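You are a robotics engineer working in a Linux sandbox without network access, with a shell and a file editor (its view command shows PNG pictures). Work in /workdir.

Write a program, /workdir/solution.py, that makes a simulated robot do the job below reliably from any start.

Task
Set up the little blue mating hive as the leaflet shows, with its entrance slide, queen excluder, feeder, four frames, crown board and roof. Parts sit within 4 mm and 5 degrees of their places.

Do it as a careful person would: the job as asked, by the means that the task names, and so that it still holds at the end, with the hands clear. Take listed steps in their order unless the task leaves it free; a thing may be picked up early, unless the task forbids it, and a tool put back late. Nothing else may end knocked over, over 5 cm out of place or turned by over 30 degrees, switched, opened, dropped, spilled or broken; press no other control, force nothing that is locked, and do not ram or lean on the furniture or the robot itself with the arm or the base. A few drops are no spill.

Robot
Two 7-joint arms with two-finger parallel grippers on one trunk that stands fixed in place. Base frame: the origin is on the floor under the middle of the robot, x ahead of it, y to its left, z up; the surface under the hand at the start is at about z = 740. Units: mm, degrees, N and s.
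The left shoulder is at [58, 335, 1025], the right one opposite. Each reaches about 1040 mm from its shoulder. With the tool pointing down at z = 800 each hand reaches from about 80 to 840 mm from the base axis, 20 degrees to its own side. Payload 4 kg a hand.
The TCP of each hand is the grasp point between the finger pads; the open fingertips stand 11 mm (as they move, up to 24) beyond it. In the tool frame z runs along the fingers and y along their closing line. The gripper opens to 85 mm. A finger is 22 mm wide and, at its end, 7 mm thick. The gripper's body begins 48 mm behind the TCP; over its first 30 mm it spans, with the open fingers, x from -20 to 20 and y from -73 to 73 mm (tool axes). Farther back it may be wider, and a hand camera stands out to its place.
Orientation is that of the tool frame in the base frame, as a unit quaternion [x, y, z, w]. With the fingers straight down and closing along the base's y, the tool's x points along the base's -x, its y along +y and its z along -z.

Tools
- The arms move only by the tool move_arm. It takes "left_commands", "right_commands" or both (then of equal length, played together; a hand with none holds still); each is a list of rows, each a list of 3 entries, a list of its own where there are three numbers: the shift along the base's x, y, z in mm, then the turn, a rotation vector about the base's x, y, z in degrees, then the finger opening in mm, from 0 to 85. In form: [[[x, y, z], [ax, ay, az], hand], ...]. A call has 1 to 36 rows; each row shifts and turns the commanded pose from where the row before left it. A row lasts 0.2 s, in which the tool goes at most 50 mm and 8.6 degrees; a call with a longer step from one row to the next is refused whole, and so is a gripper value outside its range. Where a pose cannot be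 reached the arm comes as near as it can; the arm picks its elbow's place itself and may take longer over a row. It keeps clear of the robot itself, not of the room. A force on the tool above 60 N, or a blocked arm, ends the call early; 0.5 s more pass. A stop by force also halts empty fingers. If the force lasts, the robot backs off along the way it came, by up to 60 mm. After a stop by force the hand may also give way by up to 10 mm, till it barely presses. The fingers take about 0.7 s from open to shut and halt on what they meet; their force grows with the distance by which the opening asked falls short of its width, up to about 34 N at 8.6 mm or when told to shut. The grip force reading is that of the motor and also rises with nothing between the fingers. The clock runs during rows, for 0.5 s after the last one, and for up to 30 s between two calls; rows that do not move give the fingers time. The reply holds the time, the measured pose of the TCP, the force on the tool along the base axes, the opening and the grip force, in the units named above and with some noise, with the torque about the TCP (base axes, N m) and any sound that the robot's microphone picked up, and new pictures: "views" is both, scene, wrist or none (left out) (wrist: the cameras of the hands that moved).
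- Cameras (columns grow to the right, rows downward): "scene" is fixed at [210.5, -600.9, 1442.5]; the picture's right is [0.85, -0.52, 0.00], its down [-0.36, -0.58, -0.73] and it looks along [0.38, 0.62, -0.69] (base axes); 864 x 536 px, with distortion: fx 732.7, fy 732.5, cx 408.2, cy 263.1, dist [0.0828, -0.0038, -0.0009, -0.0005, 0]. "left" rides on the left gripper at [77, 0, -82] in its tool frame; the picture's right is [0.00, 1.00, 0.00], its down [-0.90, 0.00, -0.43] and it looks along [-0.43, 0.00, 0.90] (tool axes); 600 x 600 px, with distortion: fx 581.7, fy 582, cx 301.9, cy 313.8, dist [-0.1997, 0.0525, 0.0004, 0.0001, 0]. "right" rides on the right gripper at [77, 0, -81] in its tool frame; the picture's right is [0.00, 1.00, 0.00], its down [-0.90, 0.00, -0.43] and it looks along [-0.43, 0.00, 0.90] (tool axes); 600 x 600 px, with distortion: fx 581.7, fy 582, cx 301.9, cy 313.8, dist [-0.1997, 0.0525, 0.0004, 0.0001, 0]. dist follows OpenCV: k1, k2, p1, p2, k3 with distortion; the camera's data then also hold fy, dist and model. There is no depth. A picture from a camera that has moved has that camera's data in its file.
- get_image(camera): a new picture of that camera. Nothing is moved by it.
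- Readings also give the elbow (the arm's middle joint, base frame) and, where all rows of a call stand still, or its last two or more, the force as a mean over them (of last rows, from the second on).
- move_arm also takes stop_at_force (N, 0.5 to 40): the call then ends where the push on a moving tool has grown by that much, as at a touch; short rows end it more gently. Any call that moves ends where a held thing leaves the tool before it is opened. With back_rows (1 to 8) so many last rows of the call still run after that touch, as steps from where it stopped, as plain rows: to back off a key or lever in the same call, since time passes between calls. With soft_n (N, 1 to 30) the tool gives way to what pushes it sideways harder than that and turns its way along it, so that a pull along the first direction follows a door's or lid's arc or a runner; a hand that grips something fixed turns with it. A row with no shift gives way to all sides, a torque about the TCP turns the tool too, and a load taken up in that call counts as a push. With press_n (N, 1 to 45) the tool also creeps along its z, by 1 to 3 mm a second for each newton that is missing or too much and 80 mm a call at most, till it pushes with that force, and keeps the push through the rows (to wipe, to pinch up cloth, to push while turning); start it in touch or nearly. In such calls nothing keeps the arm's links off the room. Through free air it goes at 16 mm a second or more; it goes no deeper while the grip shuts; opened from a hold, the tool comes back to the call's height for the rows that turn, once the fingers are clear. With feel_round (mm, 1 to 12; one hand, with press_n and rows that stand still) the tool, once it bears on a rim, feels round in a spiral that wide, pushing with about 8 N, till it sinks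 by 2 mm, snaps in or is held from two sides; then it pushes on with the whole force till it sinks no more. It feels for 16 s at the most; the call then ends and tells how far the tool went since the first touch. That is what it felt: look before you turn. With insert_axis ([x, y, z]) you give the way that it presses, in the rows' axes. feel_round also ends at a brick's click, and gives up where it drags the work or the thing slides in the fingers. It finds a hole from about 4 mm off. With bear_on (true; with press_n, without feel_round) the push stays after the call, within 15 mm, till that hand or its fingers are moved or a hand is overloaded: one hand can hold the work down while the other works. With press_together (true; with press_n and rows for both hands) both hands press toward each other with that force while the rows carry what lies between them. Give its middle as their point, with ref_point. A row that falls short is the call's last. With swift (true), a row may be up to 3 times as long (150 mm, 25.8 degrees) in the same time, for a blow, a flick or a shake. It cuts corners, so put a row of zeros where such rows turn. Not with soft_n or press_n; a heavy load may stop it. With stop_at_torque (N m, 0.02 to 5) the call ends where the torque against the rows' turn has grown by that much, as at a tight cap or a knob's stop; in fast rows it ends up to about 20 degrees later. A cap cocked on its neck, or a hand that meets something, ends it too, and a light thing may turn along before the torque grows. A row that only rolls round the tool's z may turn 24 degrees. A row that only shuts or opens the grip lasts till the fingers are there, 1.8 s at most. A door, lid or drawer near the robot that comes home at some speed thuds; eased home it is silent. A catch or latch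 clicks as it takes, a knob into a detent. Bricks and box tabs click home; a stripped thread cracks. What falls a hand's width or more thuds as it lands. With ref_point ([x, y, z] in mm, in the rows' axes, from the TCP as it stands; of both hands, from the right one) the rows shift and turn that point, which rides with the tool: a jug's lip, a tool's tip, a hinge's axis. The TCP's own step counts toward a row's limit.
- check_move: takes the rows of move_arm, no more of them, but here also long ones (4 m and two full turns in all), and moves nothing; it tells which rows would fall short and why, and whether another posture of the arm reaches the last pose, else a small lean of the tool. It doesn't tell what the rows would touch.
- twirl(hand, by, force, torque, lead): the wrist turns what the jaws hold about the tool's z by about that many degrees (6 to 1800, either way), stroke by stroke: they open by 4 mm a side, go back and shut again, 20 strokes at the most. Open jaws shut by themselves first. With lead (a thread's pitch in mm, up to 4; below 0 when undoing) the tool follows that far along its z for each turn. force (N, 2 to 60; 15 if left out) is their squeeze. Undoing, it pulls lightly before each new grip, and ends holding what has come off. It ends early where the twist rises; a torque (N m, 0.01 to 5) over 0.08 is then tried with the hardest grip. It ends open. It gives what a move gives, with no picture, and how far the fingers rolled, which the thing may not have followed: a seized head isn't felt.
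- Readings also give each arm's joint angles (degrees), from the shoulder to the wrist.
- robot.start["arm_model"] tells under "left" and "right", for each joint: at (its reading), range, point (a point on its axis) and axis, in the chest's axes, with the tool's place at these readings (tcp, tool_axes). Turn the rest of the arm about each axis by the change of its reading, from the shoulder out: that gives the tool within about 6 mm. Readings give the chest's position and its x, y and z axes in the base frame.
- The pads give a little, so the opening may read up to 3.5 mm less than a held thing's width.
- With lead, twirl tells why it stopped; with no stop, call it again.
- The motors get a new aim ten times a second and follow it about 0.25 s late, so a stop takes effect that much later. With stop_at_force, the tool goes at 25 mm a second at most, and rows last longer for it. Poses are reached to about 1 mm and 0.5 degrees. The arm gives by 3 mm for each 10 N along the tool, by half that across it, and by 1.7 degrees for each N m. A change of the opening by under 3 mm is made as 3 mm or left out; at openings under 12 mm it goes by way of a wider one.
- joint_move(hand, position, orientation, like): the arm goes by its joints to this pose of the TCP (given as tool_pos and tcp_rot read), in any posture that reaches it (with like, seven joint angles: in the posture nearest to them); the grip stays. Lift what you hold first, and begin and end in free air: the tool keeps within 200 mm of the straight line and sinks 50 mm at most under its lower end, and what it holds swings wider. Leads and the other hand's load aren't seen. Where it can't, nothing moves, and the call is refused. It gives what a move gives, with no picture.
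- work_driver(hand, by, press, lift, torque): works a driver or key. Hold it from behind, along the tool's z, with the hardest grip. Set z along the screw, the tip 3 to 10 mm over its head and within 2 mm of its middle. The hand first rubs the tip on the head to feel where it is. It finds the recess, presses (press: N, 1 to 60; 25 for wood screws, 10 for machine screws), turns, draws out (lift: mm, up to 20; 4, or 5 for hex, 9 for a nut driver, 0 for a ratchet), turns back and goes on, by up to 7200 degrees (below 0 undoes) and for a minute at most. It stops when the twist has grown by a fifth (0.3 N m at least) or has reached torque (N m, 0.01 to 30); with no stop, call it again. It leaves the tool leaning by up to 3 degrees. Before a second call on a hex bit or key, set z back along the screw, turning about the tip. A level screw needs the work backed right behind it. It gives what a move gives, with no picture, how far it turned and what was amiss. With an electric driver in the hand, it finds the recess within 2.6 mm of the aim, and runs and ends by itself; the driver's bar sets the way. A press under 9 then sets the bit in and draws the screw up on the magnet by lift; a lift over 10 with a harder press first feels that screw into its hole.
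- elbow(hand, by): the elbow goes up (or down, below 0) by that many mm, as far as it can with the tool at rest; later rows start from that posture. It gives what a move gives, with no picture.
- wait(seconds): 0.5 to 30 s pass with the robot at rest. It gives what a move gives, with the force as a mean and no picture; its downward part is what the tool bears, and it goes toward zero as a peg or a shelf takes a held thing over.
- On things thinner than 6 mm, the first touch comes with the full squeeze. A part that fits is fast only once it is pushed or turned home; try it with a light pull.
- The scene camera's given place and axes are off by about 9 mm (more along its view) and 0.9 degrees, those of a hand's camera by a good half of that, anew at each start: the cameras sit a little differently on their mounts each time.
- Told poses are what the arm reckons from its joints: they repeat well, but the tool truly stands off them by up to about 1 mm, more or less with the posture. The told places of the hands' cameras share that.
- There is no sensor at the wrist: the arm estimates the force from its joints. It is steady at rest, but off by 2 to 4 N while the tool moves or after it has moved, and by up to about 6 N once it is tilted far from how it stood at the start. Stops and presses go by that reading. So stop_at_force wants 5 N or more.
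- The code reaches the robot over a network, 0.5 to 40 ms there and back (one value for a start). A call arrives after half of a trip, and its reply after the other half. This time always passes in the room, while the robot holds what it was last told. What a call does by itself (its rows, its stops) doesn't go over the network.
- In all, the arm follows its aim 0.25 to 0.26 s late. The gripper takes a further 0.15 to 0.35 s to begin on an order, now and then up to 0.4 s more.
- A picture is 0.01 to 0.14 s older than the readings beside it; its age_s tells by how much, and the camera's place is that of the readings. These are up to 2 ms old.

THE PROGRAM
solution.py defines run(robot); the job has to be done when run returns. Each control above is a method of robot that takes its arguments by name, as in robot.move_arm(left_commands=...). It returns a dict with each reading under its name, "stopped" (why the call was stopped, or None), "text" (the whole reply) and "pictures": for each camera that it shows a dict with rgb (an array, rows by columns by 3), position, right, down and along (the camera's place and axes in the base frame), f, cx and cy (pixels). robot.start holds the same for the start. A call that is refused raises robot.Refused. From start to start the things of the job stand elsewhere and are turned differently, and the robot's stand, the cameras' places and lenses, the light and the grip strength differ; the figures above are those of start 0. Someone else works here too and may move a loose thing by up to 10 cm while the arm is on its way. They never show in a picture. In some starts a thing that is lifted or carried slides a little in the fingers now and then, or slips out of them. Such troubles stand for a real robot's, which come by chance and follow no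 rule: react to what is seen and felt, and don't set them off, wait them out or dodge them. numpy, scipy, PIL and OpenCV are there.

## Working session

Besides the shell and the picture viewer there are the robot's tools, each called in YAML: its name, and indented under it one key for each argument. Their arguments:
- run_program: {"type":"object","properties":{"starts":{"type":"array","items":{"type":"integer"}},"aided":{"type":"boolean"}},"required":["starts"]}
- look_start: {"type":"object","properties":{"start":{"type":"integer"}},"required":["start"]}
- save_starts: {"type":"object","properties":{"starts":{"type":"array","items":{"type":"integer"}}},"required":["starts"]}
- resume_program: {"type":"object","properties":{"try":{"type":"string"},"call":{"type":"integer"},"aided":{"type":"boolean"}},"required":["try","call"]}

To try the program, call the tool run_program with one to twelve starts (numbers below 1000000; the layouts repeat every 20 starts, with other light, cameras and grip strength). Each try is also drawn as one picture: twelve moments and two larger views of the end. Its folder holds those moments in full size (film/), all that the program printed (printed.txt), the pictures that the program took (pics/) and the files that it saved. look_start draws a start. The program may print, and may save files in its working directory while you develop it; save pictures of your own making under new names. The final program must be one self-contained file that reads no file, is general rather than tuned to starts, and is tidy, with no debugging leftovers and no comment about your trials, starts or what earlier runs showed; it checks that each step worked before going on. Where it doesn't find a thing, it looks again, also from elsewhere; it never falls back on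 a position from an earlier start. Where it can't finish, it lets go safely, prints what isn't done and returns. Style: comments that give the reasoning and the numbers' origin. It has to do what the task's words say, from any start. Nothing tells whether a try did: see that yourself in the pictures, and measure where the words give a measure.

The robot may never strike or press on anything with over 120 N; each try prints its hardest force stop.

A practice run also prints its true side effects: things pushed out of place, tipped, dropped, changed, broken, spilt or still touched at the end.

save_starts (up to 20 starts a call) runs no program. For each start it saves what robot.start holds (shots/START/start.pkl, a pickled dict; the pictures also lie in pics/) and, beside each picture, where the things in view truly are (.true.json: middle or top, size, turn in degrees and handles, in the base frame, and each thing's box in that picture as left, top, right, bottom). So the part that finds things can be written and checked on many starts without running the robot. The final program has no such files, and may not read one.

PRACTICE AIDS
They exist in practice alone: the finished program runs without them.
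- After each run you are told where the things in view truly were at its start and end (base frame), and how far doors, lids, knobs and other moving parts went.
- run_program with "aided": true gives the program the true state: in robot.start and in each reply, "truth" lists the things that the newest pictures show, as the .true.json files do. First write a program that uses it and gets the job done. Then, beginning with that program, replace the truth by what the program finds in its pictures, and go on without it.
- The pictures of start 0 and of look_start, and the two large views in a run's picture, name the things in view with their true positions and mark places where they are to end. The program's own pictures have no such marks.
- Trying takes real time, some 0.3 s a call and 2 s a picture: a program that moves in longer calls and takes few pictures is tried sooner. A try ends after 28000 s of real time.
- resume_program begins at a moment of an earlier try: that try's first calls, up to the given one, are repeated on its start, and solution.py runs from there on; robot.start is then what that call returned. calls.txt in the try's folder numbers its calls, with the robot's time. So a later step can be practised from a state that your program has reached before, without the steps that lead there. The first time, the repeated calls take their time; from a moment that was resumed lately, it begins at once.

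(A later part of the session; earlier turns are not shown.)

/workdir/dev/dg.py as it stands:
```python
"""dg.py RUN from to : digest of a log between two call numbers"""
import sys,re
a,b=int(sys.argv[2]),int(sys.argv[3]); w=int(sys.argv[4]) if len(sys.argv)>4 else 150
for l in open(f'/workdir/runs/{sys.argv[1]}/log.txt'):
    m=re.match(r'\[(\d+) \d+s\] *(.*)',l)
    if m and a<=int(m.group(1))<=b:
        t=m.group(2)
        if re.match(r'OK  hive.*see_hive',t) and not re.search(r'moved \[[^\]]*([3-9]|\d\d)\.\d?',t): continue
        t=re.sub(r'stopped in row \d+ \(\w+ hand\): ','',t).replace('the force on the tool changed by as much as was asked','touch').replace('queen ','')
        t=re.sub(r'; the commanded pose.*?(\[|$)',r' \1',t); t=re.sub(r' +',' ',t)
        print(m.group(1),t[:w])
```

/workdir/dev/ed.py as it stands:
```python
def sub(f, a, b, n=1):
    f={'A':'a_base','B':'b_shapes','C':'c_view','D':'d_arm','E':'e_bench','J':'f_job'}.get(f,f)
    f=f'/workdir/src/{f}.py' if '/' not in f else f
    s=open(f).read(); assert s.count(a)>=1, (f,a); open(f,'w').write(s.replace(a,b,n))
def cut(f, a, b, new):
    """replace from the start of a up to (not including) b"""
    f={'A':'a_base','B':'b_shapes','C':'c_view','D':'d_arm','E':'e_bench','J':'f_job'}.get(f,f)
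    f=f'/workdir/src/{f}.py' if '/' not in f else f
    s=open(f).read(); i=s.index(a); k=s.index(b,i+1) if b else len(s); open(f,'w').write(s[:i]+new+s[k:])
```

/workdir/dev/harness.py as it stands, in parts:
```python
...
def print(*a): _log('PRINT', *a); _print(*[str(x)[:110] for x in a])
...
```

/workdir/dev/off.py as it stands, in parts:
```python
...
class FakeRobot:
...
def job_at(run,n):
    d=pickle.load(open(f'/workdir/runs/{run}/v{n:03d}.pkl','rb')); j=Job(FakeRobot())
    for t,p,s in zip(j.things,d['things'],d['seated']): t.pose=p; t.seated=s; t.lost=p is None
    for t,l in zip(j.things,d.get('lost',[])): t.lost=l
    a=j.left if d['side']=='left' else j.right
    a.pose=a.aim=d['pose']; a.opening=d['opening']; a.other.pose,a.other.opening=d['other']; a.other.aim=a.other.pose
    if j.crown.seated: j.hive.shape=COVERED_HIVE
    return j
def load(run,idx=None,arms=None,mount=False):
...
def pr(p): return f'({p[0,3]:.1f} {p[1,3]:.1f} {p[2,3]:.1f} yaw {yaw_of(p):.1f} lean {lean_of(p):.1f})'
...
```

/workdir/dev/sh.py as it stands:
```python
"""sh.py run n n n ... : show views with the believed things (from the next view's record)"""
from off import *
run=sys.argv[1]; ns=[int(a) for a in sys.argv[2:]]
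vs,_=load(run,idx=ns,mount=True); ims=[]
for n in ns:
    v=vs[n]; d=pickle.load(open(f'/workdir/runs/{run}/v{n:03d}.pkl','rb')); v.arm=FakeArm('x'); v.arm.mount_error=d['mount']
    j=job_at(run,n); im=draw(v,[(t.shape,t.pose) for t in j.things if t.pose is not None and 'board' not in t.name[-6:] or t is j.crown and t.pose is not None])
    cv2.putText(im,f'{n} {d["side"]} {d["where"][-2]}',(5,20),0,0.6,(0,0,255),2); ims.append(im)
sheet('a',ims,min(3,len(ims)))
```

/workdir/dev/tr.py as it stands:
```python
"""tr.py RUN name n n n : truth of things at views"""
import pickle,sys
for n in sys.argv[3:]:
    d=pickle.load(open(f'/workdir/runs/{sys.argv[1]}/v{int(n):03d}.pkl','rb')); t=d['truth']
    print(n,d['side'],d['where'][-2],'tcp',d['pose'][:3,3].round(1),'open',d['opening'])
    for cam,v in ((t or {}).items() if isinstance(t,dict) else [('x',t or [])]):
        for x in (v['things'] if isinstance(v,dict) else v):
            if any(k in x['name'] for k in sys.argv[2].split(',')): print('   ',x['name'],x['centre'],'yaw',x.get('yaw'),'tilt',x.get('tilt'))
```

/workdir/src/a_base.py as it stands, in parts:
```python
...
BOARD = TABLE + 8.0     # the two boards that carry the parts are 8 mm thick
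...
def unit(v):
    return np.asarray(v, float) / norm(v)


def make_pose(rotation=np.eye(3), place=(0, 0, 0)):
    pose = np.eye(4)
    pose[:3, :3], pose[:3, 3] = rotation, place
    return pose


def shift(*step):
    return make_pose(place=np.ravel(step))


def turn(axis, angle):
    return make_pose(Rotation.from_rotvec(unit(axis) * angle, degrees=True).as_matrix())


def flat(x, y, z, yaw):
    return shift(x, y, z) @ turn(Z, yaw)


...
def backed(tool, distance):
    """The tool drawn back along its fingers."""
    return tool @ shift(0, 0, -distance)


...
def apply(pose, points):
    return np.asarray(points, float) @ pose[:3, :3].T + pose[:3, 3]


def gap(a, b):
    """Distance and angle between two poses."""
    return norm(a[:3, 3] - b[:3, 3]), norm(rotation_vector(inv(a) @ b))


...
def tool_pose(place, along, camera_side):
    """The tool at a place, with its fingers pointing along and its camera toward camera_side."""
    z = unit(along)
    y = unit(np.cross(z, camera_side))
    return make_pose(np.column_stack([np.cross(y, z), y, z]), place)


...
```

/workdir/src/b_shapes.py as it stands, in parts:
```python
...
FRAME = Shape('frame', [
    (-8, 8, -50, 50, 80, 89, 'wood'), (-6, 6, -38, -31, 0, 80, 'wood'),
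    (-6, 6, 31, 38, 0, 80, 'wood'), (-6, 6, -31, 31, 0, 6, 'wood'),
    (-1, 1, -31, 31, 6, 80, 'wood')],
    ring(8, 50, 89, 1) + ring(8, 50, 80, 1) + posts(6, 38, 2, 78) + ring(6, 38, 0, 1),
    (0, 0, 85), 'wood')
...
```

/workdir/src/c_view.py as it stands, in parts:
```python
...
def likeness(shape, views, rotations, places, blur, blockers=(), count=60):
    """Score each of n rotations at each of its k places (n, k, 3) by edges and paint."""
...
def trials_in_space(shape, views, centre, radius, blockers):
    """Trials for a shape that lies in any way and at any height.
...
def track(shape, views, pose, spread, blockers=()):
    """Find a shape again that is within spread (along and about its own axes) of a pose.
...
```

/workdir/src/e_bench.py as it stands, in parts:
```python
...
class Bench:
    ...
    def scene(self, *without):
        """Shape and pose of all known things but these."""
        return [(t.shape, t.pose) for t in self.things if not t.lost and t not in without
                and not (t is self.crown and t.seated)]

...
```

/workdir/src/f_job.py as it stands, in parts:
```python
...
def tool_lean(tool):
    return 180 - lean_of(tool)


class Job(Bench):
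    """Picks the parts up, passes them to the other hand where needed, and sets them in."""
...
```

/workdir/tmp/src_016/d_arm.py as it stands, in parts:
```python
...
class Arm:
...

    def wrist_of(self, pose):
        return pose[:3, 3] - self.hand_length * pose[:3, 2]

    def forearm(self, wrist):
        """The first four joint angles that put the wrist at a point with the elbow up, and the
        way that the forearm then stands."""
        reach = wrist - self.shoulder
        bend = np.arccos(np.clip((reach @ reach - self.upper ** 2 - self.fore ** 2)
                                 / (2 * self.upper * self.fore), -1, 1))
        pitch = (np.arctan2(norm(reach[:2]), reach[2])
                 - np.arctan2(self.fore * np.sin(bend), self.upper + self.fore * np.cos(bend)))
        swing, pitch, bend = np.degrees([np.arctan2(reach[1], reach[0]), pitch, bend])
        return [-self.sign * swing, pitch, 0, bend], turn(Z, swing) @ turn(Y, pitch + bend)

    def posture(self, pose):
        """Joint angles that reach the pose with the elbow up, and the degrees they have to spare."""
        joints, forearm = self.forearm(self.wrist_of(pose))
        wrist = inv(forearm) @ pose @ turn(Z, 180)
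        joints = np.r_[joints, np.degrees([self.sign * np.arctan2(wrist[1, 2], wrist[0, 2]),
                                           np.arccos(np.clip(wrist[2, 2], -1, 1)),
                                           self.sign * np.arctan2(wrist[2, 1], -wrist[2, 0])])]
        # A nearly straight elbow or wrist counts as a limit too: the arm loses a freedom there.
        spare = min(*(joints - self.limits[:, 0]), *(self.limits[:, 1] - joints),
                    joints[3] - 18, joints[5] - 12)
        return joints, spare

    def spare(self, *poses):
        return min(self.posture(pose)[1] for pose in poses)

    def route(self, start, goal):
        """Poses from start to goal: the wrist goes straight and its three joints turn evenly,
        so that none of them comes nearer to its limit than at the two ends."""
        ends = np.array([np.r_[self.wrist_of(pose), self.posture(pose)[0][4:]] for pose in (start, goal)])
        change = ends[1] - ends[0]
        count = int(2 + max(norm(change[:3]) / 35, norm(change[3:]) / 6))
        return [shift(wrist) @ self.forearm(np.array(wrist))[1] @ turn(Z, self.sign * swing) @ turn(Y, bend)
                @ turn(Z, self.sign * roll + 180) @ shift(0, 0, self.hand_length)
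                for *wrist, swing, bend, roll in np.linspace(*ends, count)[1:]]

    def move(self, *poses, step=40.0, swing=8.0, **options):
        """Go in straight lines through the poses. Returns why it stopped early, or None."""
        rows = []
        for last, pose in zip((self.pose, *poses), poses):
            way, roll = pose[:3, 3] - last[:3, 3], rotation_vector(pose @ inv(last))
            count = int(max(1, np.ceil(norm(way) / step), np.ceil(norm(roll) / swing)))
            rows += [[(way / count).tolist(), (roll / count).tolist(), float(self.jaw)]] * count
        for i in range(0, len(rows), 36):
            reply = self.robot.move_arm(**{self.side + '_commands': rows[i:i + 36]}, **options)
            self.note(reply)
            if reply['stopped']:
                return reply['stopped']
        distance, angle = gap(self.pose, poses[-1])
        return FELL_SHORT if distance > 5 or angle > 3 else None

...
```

```bash
cd /workdir && python3 dev/dg.py 021_start8 125 200 175 | grep -v -E "^[0-9]+ no .*spot$" | head -30; cd dev; python3 sh.py 021_start8 40 41 42 43 44 45
```

```text
128 shut_on excluder opening 2.8 F[ 0.4 1.1 -0.3] 0.0cpu
130 FORCED DROP excluder (584.0 -179.8 869.2 y-91.9 l3.6) hive (565.5 80.4 740.0 y-89.7 l0.0)
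131 PRINT Trying again: the right arm was stopped: the held thing left the tool (forced)
138 OK feeder (537.2 -134.2 748.4 y53.6 l0.1) 0.95/0.68 moved [ 0.1 -0.2 0.1] [0. 0. 0.1] v39 take_stock
138 OK frame (653.9 -92.7 747.0 y-94.4 l0.1) 0.90/0.98 moved [ 0.2 -0. -0.2] [-0.2 -0.1 0. ] v39 take_stock
138 OK frame (650.0 -141.5 747.1 y-94.4 l0.8) 0.96/0.92 moved [-1.1 -0. -0.3] [-0.1 0.7 0.1] v39 take_stock
138 OK frame (646.5 -192.8 747.1 y-94.3 l0.2) 0.97/0.94 moved [ 0.7 0.3 -0.3] [-0. -0.5 0.3] v39 take_stock
138 OK frame (642.5 -242.6 746.8 y-94.5 l0.1) 0.92/0.99 moved [-0. 0.1 -0.5] [-0.2 0.1 -0. ] v39 take_stock
138 find excluder
144 no excluder (586.2 -156.6 873.1 y-87.1 l7.9) 0.35/0.00 moved [-4. 5.9 4.5] [ 5.7 -7.6 4.7] v42 find
144 OK excluder (779.2 -117.3 752.3 y179.5 l90.3) 0.97/0.97 moved [ -50.2 204.6 -104.1] [ 15.3 -89.2 -11.1] v42 find
150 OK excluder (779.6 -117.5 751.4 y-179.4 l90.0) 0.93/0.98 moved [-1. 0.1 -0.2] [ 0. 0.3 -0.2] v45 confirm
150 check_seat excluder SEATED=False [] 41.5cpu
150 choose_grip None 0.1cpu
150 choose_push None 0.1cpu
150 choose_grip None 0.0cpu
150 choose_push None 2.7cpu
150 PRINT Trying again: no grip was found for the excluder
156 OK frame (654.1 -93.3 747.0 y-94.5 l0.2) 0.98/0.95 moved [ 0.7 0.2 -0. ] [ 0.2 -0.2 -0.1] v48 take_stock
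156 find excluder
162 OK excluder (779.3 -117.4 752.2 y179.5 l90.3) 0.98/0.99 moved [ 0.8 -0.1 0. ] [-0. -0.3 -0.2] v51 find
168 OK excluder (779.4 -117.5 751.4 y-179.1 l90.0) 0.93/0.97 moved [-0.8 -0.1 -0. ] [0. 0.3 0.2] v54 confirm
168 check_seat excluder SEATED=False [] 1.1cpu
168 choose_grip None 0.1cpu
168 choose_push None 0.0cpu
168 choose_grip None 0.0cpu
168 choose_push None 2.6cpu
168 PRINT Trying again: no grip was found for the excluder
174 OK frame (654.0 -93.3 747.1 y-94.5 l0.1) 0.98/0.94 moved [-0.1 -0. 0. ] [-0. -0. 0.] v57 take_stock
174 find excluder
```

View /workdir/tmp/a.png

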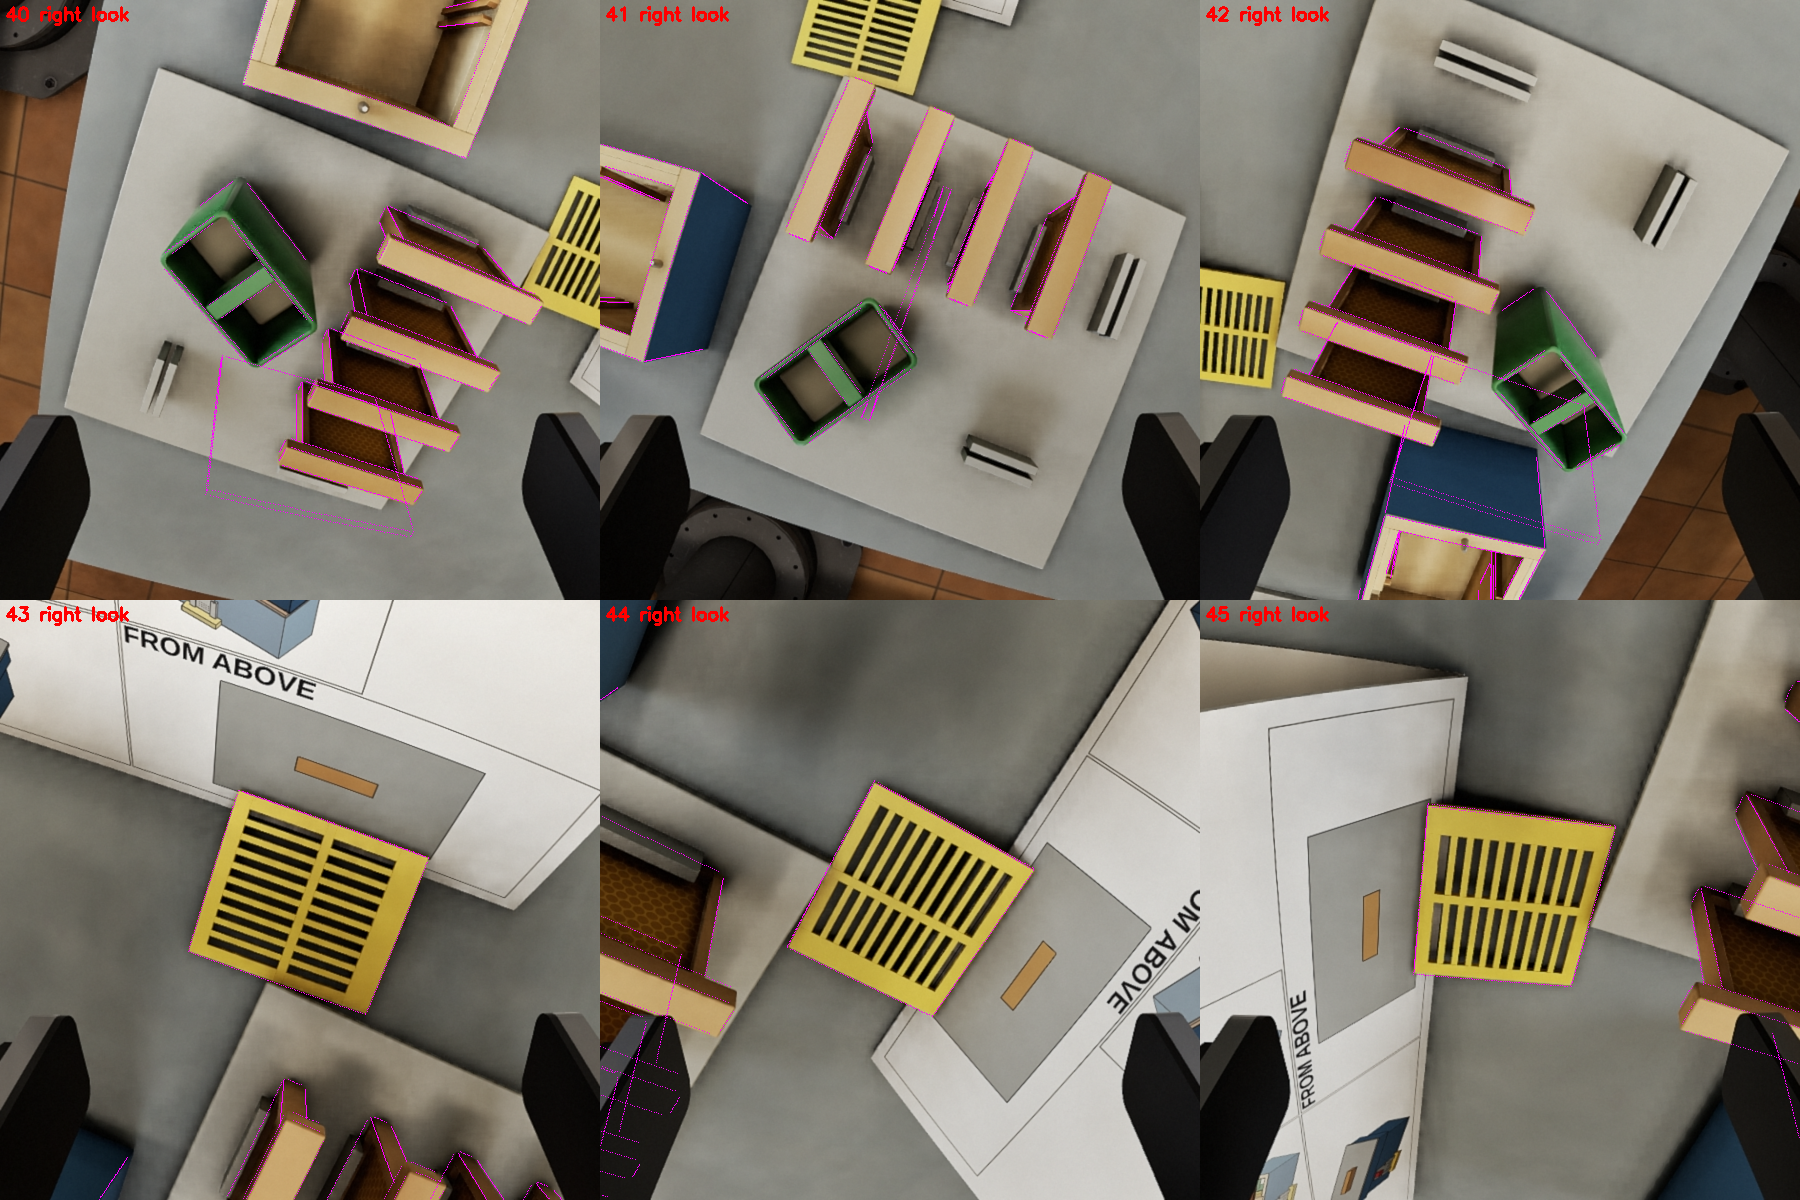

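```bash
cd /workdir && python3 dev/dg.py 021_start1 738 800 175 | head -50; cd dev; n=$(ls ../runs/021_start1/v*.pkl | wc -l); echo $n; python3 tr.py 021_start1 frame $((n-10));  python3 sh.py 021_start1 $((n-12)) $((n-11)) $((n-10)) $((n-9)) $((n-8)) $((n-7))
```

```text
738 shut_on frame opening 16.0 F[ 2. -0.6 0. ] 0.0cpu
740 FORCED DROP frame (524.4 148.8 866.1 y89.8 l1.1) hive (540.6 107.0 740.0 y-89.6 l0.0)
741 PRINT Trying again: the left arm was stopped: the held thing left the tool (forced)
748 OK frame (539.0 184.7 760.7 y-90.6 l0.5) 0.78/0.88 moved [-4.4 3.3 -0.8] [-0.7 2.8 -0.2] v157 take_stock
748 find frame
754 no frame (528.1 152.1 841.8 y96.7 l14.9) 0.44/0.83 moved [-16.3 3.2 -23.8] [11.1 9.5 5.7] v160 find
754 no frame (581.6 70.6 796.6 y89.8 l90.5) 0.64/0.98 moved [-98.2 -51.1 -67.2] [-91.4 -2.7 -2.7] v160 spot
754 no frame (493.8 78.0 791.0 y-92.1 l91.0) 0.62/0.98 moved [-91.1 36.6 -74.3] [ 15.2 121.3 -121.5] v160 spot
760 no frame (532.1 150.6 854.3 y81.3 l9.8) 0.35/0.62 moved [-17.7 -0.5 -11.3] [-10.7 -0.1 -8.6] v163 find
760 no frame (340.4 99.3 734.1 y179.1 l10.1) 0.64/0.95 moved [ -70.8 189.1 -133.9] [-9. 8.1 89.1] v163 spot
766 no frame (525.5 167.3 851.2 y103.0 l10.7) 0.48/0.83 moved [ -1. 6.1 -14.7] [-2.6 -9.8 12.9] v166 find
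770 swing_to left True 0.0cpu
774 no frame (529.3 150.8 850.3 y97.4 l14.6) 0.53/0.90 moved [-17.5 2.2 -15.3] [10.6 9.8 6.5] v169 find
774 OK frame (520.6 152.6 823.3 y97.5 l34.6) 0.74/0.99 moved [-16.1 10.4 -42.4] [33.4 -4.8 9.6] v169 spot
774 PRINT DEV dev stop in find
170
160 left look tcp [ 501.9   77.4 1056.6] open 85.2
    foundation frame [542.0, 183.0, 806.0] yaw -90.0 tilt 0
    foundation frame [547.0, 152.0, 861.0] yaw 96.0 tilt 36
    foundation frame [620.0, -175.0, 792.0] yaw -88.0 tilt 0
    foundation frame [622.0, -225.0, 792.0] yaw -88.0 tilt 0
```

View /workdir/tmp/a.png

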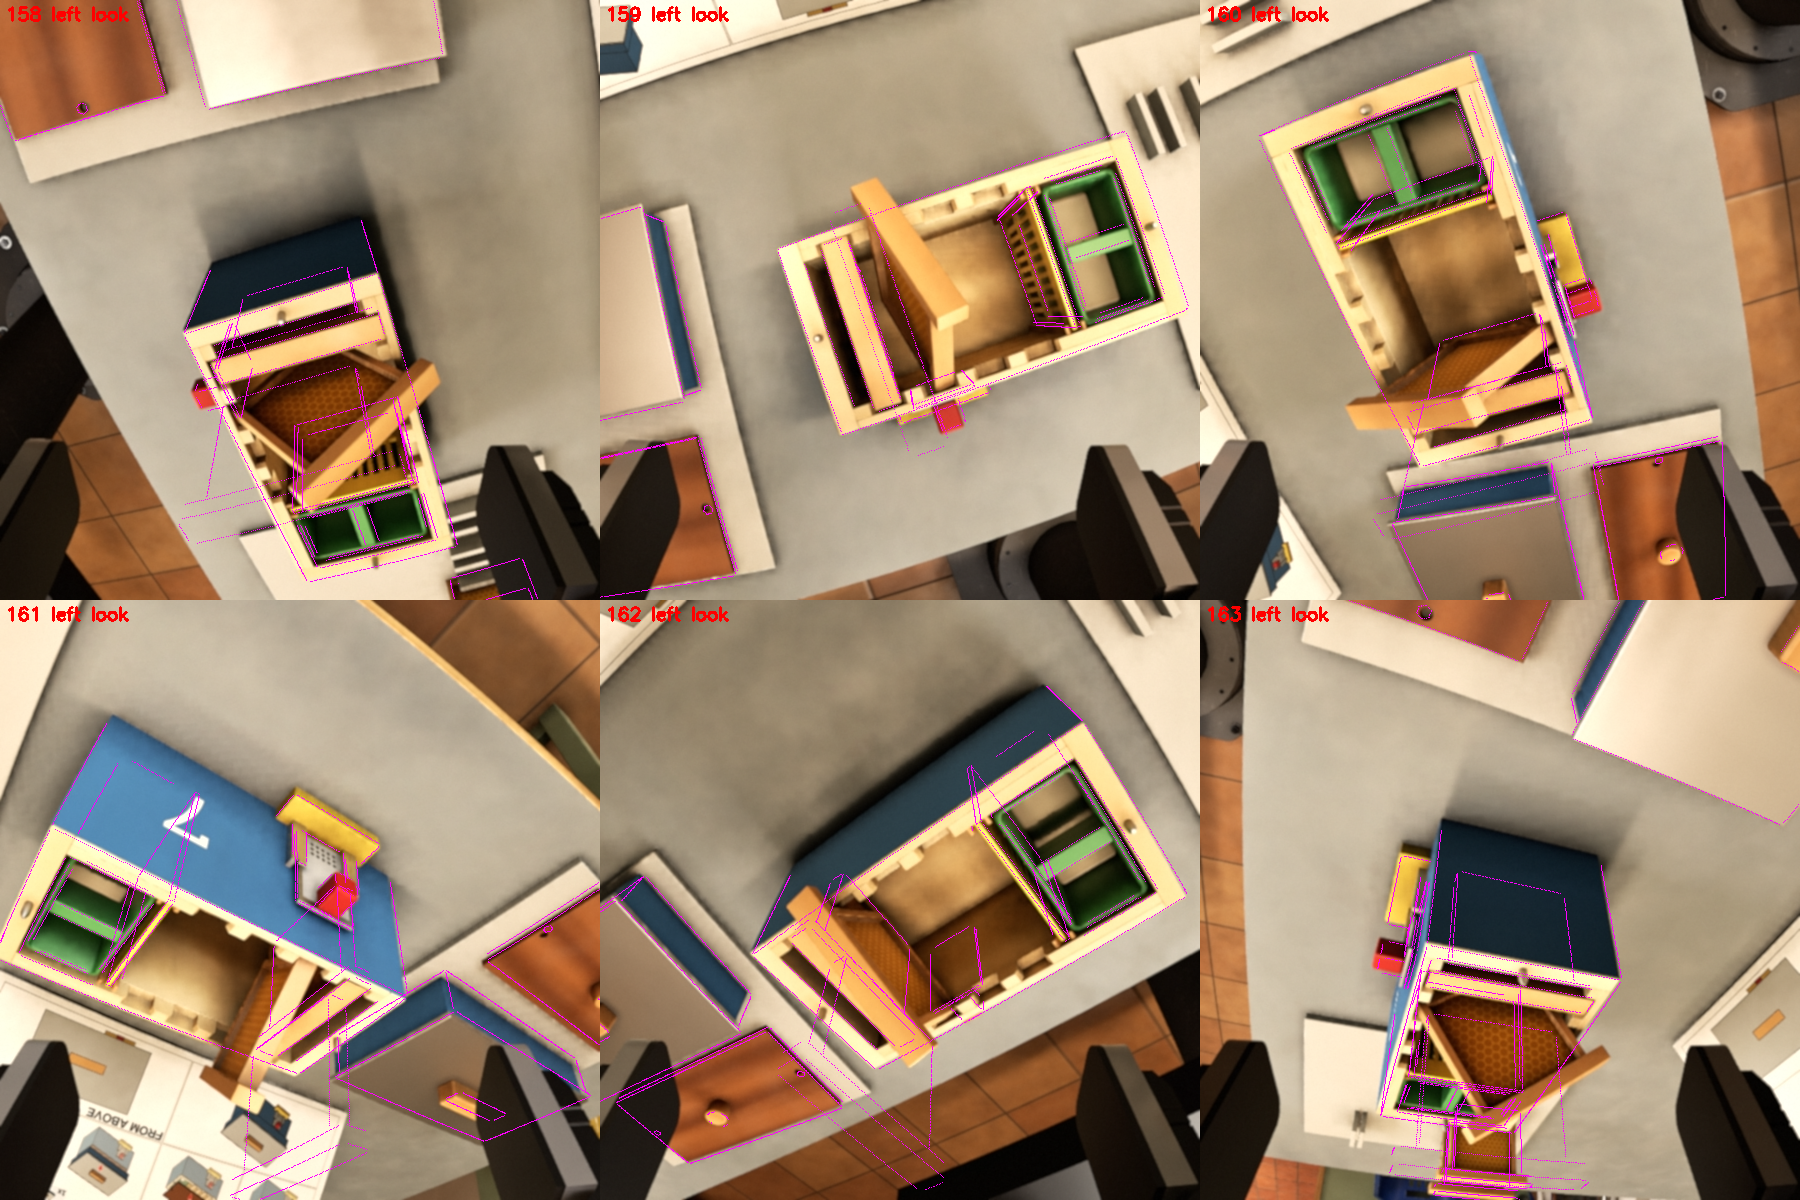

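```bash
cd /workdir/dev && cat > t40.py <<'E'
from off import *
run='021_start1'
for ns in ([158,159,160],[161,162,163],[164,165,166]):
    vs,_=load(run,idx=ns,mount=True); views=[vs[n] for n in ns]
    j=job_at(run,ns[-1]); th=[t for t in j.frames if t.lost][0]; bl=j.scene(th)
    d=pickle.load(open(f'/workdir/runs/{run}/v169.pkl','rb'))
    guess=flat(520.6,152.6,823.3,97.5)@turn(X,34.6)
    best=max([track(FRAME,views,shift(547,152,861)@turn(Z,96)@turn(X,s*36)@shift(-FRAME.middle),(5,5,5,5,5,5),bl) for s in (1,-1)],key=merit)
    P=best[0]; print(pr(P),best[1],apply(P,FRAME.middle))
    near=np.r_[apply(th.pose,FRAME.middle)[:2],BOARD+30]
    turns,point,spots=next(trials_in_space(FRAME,views,near,200,bl))
    d=norm(spots-apply(P,point),axis=1); print('nearest spot',d.min(),d.argmin(),len(spots), 'spread',spots.min(0),spots.max(0))
    ang=np.array([min(gap(make_pose(t),make_pose(P[:3,:3]))[1],gap(make_pose(t),make_pose((P@turn(Z,180))[:3,:3]))[1]) for t in turns]); k=np.argsort(ang)[:3]; print('nearest turns',ang[k])
    print('true like',likeness(FRAME,views,P[None,:3,:3],P[None,None,:3,3],6,bl,30))
    grid=apply(P,point)+np.array(list(itertools.product((-3.5,3.5),repeat=3)))
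    print('grid like',likeness(FRAME,views,turns[k],grid-(turns[k]@point)[:,None],6,bl,30).max(1).round(2).tolist())
    t=time.time(); sc=likeness(FRAME,views,turns,spots-(turns@point)[:,None],6,bl,30); print('all',np.sort(sc.max(1))[::-1][[0,5,20,100]].round(2).tolist(),time.time()-t)
E
python3 t40.py
```

```text
(520.4 157.7 824.8 yaw 95.1 lean 35.9) (np.float64(0.9476439790575916), np.float64(0.977366255144033)) [546.  153.  860.8]
nearest spot 44.81883365126077 485 500 spread [332.5 -11.4 742. ] [605.5 163.6 924. ]
nearest turns [ 7.3  9.8 13.6]
true like [[1.]]
grid like [0.76, 0.69, 0.57]
all [0.22, 0.2, 0.16, 0.1] 13.803417921066284
(520.9 156.4 824.4 yaw 95.4 lean 35.8) (np.float64(0.9328214971209213), np.float64(0.950920245398773)) [546.5 151.9 860.5]
nearest spot 44.550115459701075 489 500 spread [332.5  65.6 742. ] [591.5 303.6 924. ]
nearest turns [ 7.6 10.1 13.3]
true like [[0.8]]
grid like [0.63, 0.5, 0.52]
all [0.32, 0.29, 0.24, 0.14] 14.341968536376953
(519.1 156.8 824.4 yaw 94.9 lean 36.2) (np.float64(0.8429319371727748), np.float64(0.831081081081081)) [545.  152.1 860.3]
nearest spot 190.44889098686838 412 500 spread [332.5  58.6 742. ] [367.5 366.6 924. ]
nearest turns [ 7.4  9.5 13.8]
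true like [[0.5]]
grid like [0.39, 0.42, 0.25]
all [0.4, 0.31, 0.24, 0.12] 13.377646446228027
```

```bash
cd /workdir && rm -rf tmp/src_021 && cp -r src tmp/src_021 && cd dev && python3 - <<'E'
from ed import *
# ---- arm: routes
cut('D','    def forearm(self, wrist):','    def posture(self, pose):','''    def forearm(self, point, beyond=(0, 0, 0)):
        """The first four joint angles, with the elbow up, and the way that the forearm then stands.

        They bring to the point what lies so far beyond the wrist, in the forearm's axes.
        """
        reach, (x, y, z) = point - self.shoulder, np.add(beyond, self.fore * Z)
        out, link = np.sqrt(max(reach[:2] @ reach[:2] - y * y, 1)), np.hypot(x, z)
        bend = np.arccos(np.clip((out ** 2 + reach[2] ** 2 - self.upper ** 2 - link ** 2)
                                 / (2 * self.upper * link), -1, 1))
        pitch = np.arctan2(out, reach[2]) - np.arctan2(link * np.sin(bend), self.upper + link * np.cos(bend))
        swing, pitch, bend = np.degrees(
            [np.arctan2(reach[1], reach[0]) - np.arctan2(y, out), pitch, bend - np.arctan2(x, z)])
        return [-self.sign * swing, pitch, 0, bend], turn(Z, swing) @ turn(Y, pitch + bend)

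''')
cut('D','    def wrist_of(self, pose):','    def forearm(','')
sub('D','self.forearm(self.wrist_of(pose))','self.forearm(backed(pose, self.hand_length)[:3, 3])')
cut('D','    def route(self, start, goal):','    def move(','''    def route(self, start, goal):
        """Poses from start to goal. The wrist's three joints turn evenly, so that none of them
        comes nearer to its limit than at the two ends.

        The TCP goes straight, which keeps a load over the table; where that strains the other
        joints, a point nearer to the wrist does.
        """
        for back in np.linspace(0, self.hand_length, 4):
            ends = [np.r_[backed(pose, back)[:3, 3], self.posture(pose)[0][4:]] for pose in (start, goal)]
            count = int(2 + max(norm((ends[1] - ends[0])[:3]) / 35, norm((ends[1] - ends[0])[3:]) / 6))
            poses = []
            for *point, swing, bend, roll in np.linspace(*ends, count)[1:]:
                hand = turn(Z, self.sign * swing) @ turn(Y, bend) @ turn(Z, self.sign * roll + 180)
                forearm = self.forearm(np.array(point), (self.hand_length - back) * hand[:3, 2])[1]
                poses.append(backed(shift(point) @ forearm @ hand, -back))
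            if self.spare(*poses) > min(self.spare(start, goal), 8) - 2:
                break
        return poses

''')
E
cat > t41.py <<'E'
from off import *
import importlib.util
j=Job(FakeRobot(0)); rng=np.random.default_rng(0)
old={}; exec(compile(''.join(open(f).read() for f in sorted(glob.glob('/workdir/tmp/src_021/[a-z]_*.py'))),'o','exec'),old); jo=old['Job'](FakeRobot(0))
def rnd(a,L):
    while 1:
        p=tool_pose((rng.uniform(330,680),a.sign*rng.uniform(-250,450),rng.uniform(900,1050)),-Z,turn(Z,rng.uniform(0,360))[:3,0])
        p=make_pose((turn(turn(Z,rng.uniform(0,360))[:3,0],rng.uniform(0,L))@p)[:3,:3],p[:3,3])
        if a.spare(p)>5: return p
for L in (30,65):
  R=[]
  for i in range(300):
    a,b=(j.left,jo.left) if i%2 else (j.right,jo.right)
    s,g=rnd(a,L),rnd(a,L); row=[]
    for arm in (a,b):
        w=arm.route(s,g); P=np.array([p[:3,3] for p in w]); J=np.array([a.posture(p)[0] for p in [s]+w])
        d=unit(g[:3,3]-s[:3,3]); dev=norm(np.cross(P-s[:3,3],d),axis=1).max()
        row+=[gap(w[-1],g)[0]+gap(w[-1],g)[1],dev,P[:,0].min()-min(s[0,3],g[0,3]),a.spare(*w),np.abs(np.diff(J,axis=0)).max(),max(tool_lean(p) for p in w),J[:,3].max(), max(gap(x,y)[1] for x,y in zip([s]+w,w))]
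    R.append(row)
  R=np.array(R)
  print('end dev xmin spare djoint lean J4 dang')
  for q in (1,10,50,90,99): print(q,np.percentile(R,q,axis=0)[:8],np.percentile(R,q,axis=0)[8:])
E
python3 t41.py
```

```text
end dev xmin spare djoint lean J4 dang
1 [ 0.   0.   0.   5.5  3.4  4.4 45.3  1.9] [  0.    0.9 -80.2   5.5   3.8   5.3  49.2   2.6]
10 [ 0.   0.   0.  10.6  4.6  8.9 62.5  3.7] [  0.    3.5 -15.   10.6   4.9   9.2  65.5   4.1]
50 [ 0.   0.   0.4 25.9  5.7 19.9 93.3  5.7] [ 0.  13.3  0.  25.5  5.8 20.  94.2  5.8]
90 [  0.    0.   12.3  40.1   6.5  27.5 119.6   8.4] [  0.   50.    8.4  40.1   8.4  27.9 119.9   8.2]
99 [  0.    0.   28.4  47.6   9.2  29.7 129.9  10.8] [  0.  128.1  26.3  47.2  14.1  29.8 129.9  10.8]
end dev xmin spare djoint lean J4 dang
1 [ 0.   0.   0.   6.4  3.7  3.4 55.   3.1] [   0.     1.7 -184.2    6.4    3.7    4.8   56.9    3.3]
10 [ 0.   0.   0.   8.8  4.6 13.8 70.5  4.4] [  0.    7.8 -81.3   8.7   4.6  14.2  71.5   4.9]
50 [  0.    0.    0.   20.6   5.6  40.5 100.7   6.4] [  0.   31.   -0.   20.6   5.7  40.6 103.6   6.5]
90 [  0.    0.    9.6  36.7   6.   59.5 123.9   9.8] [  0.  110.9   5.6  35.6   7.4  59.9 124.9   9.1]
99 [  0.    0.   25.6  43.6   8.2  64.  137.4  12.5] [  0.  235.1  20.   43.1  11.2  64.1 137.4  11.2]
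```

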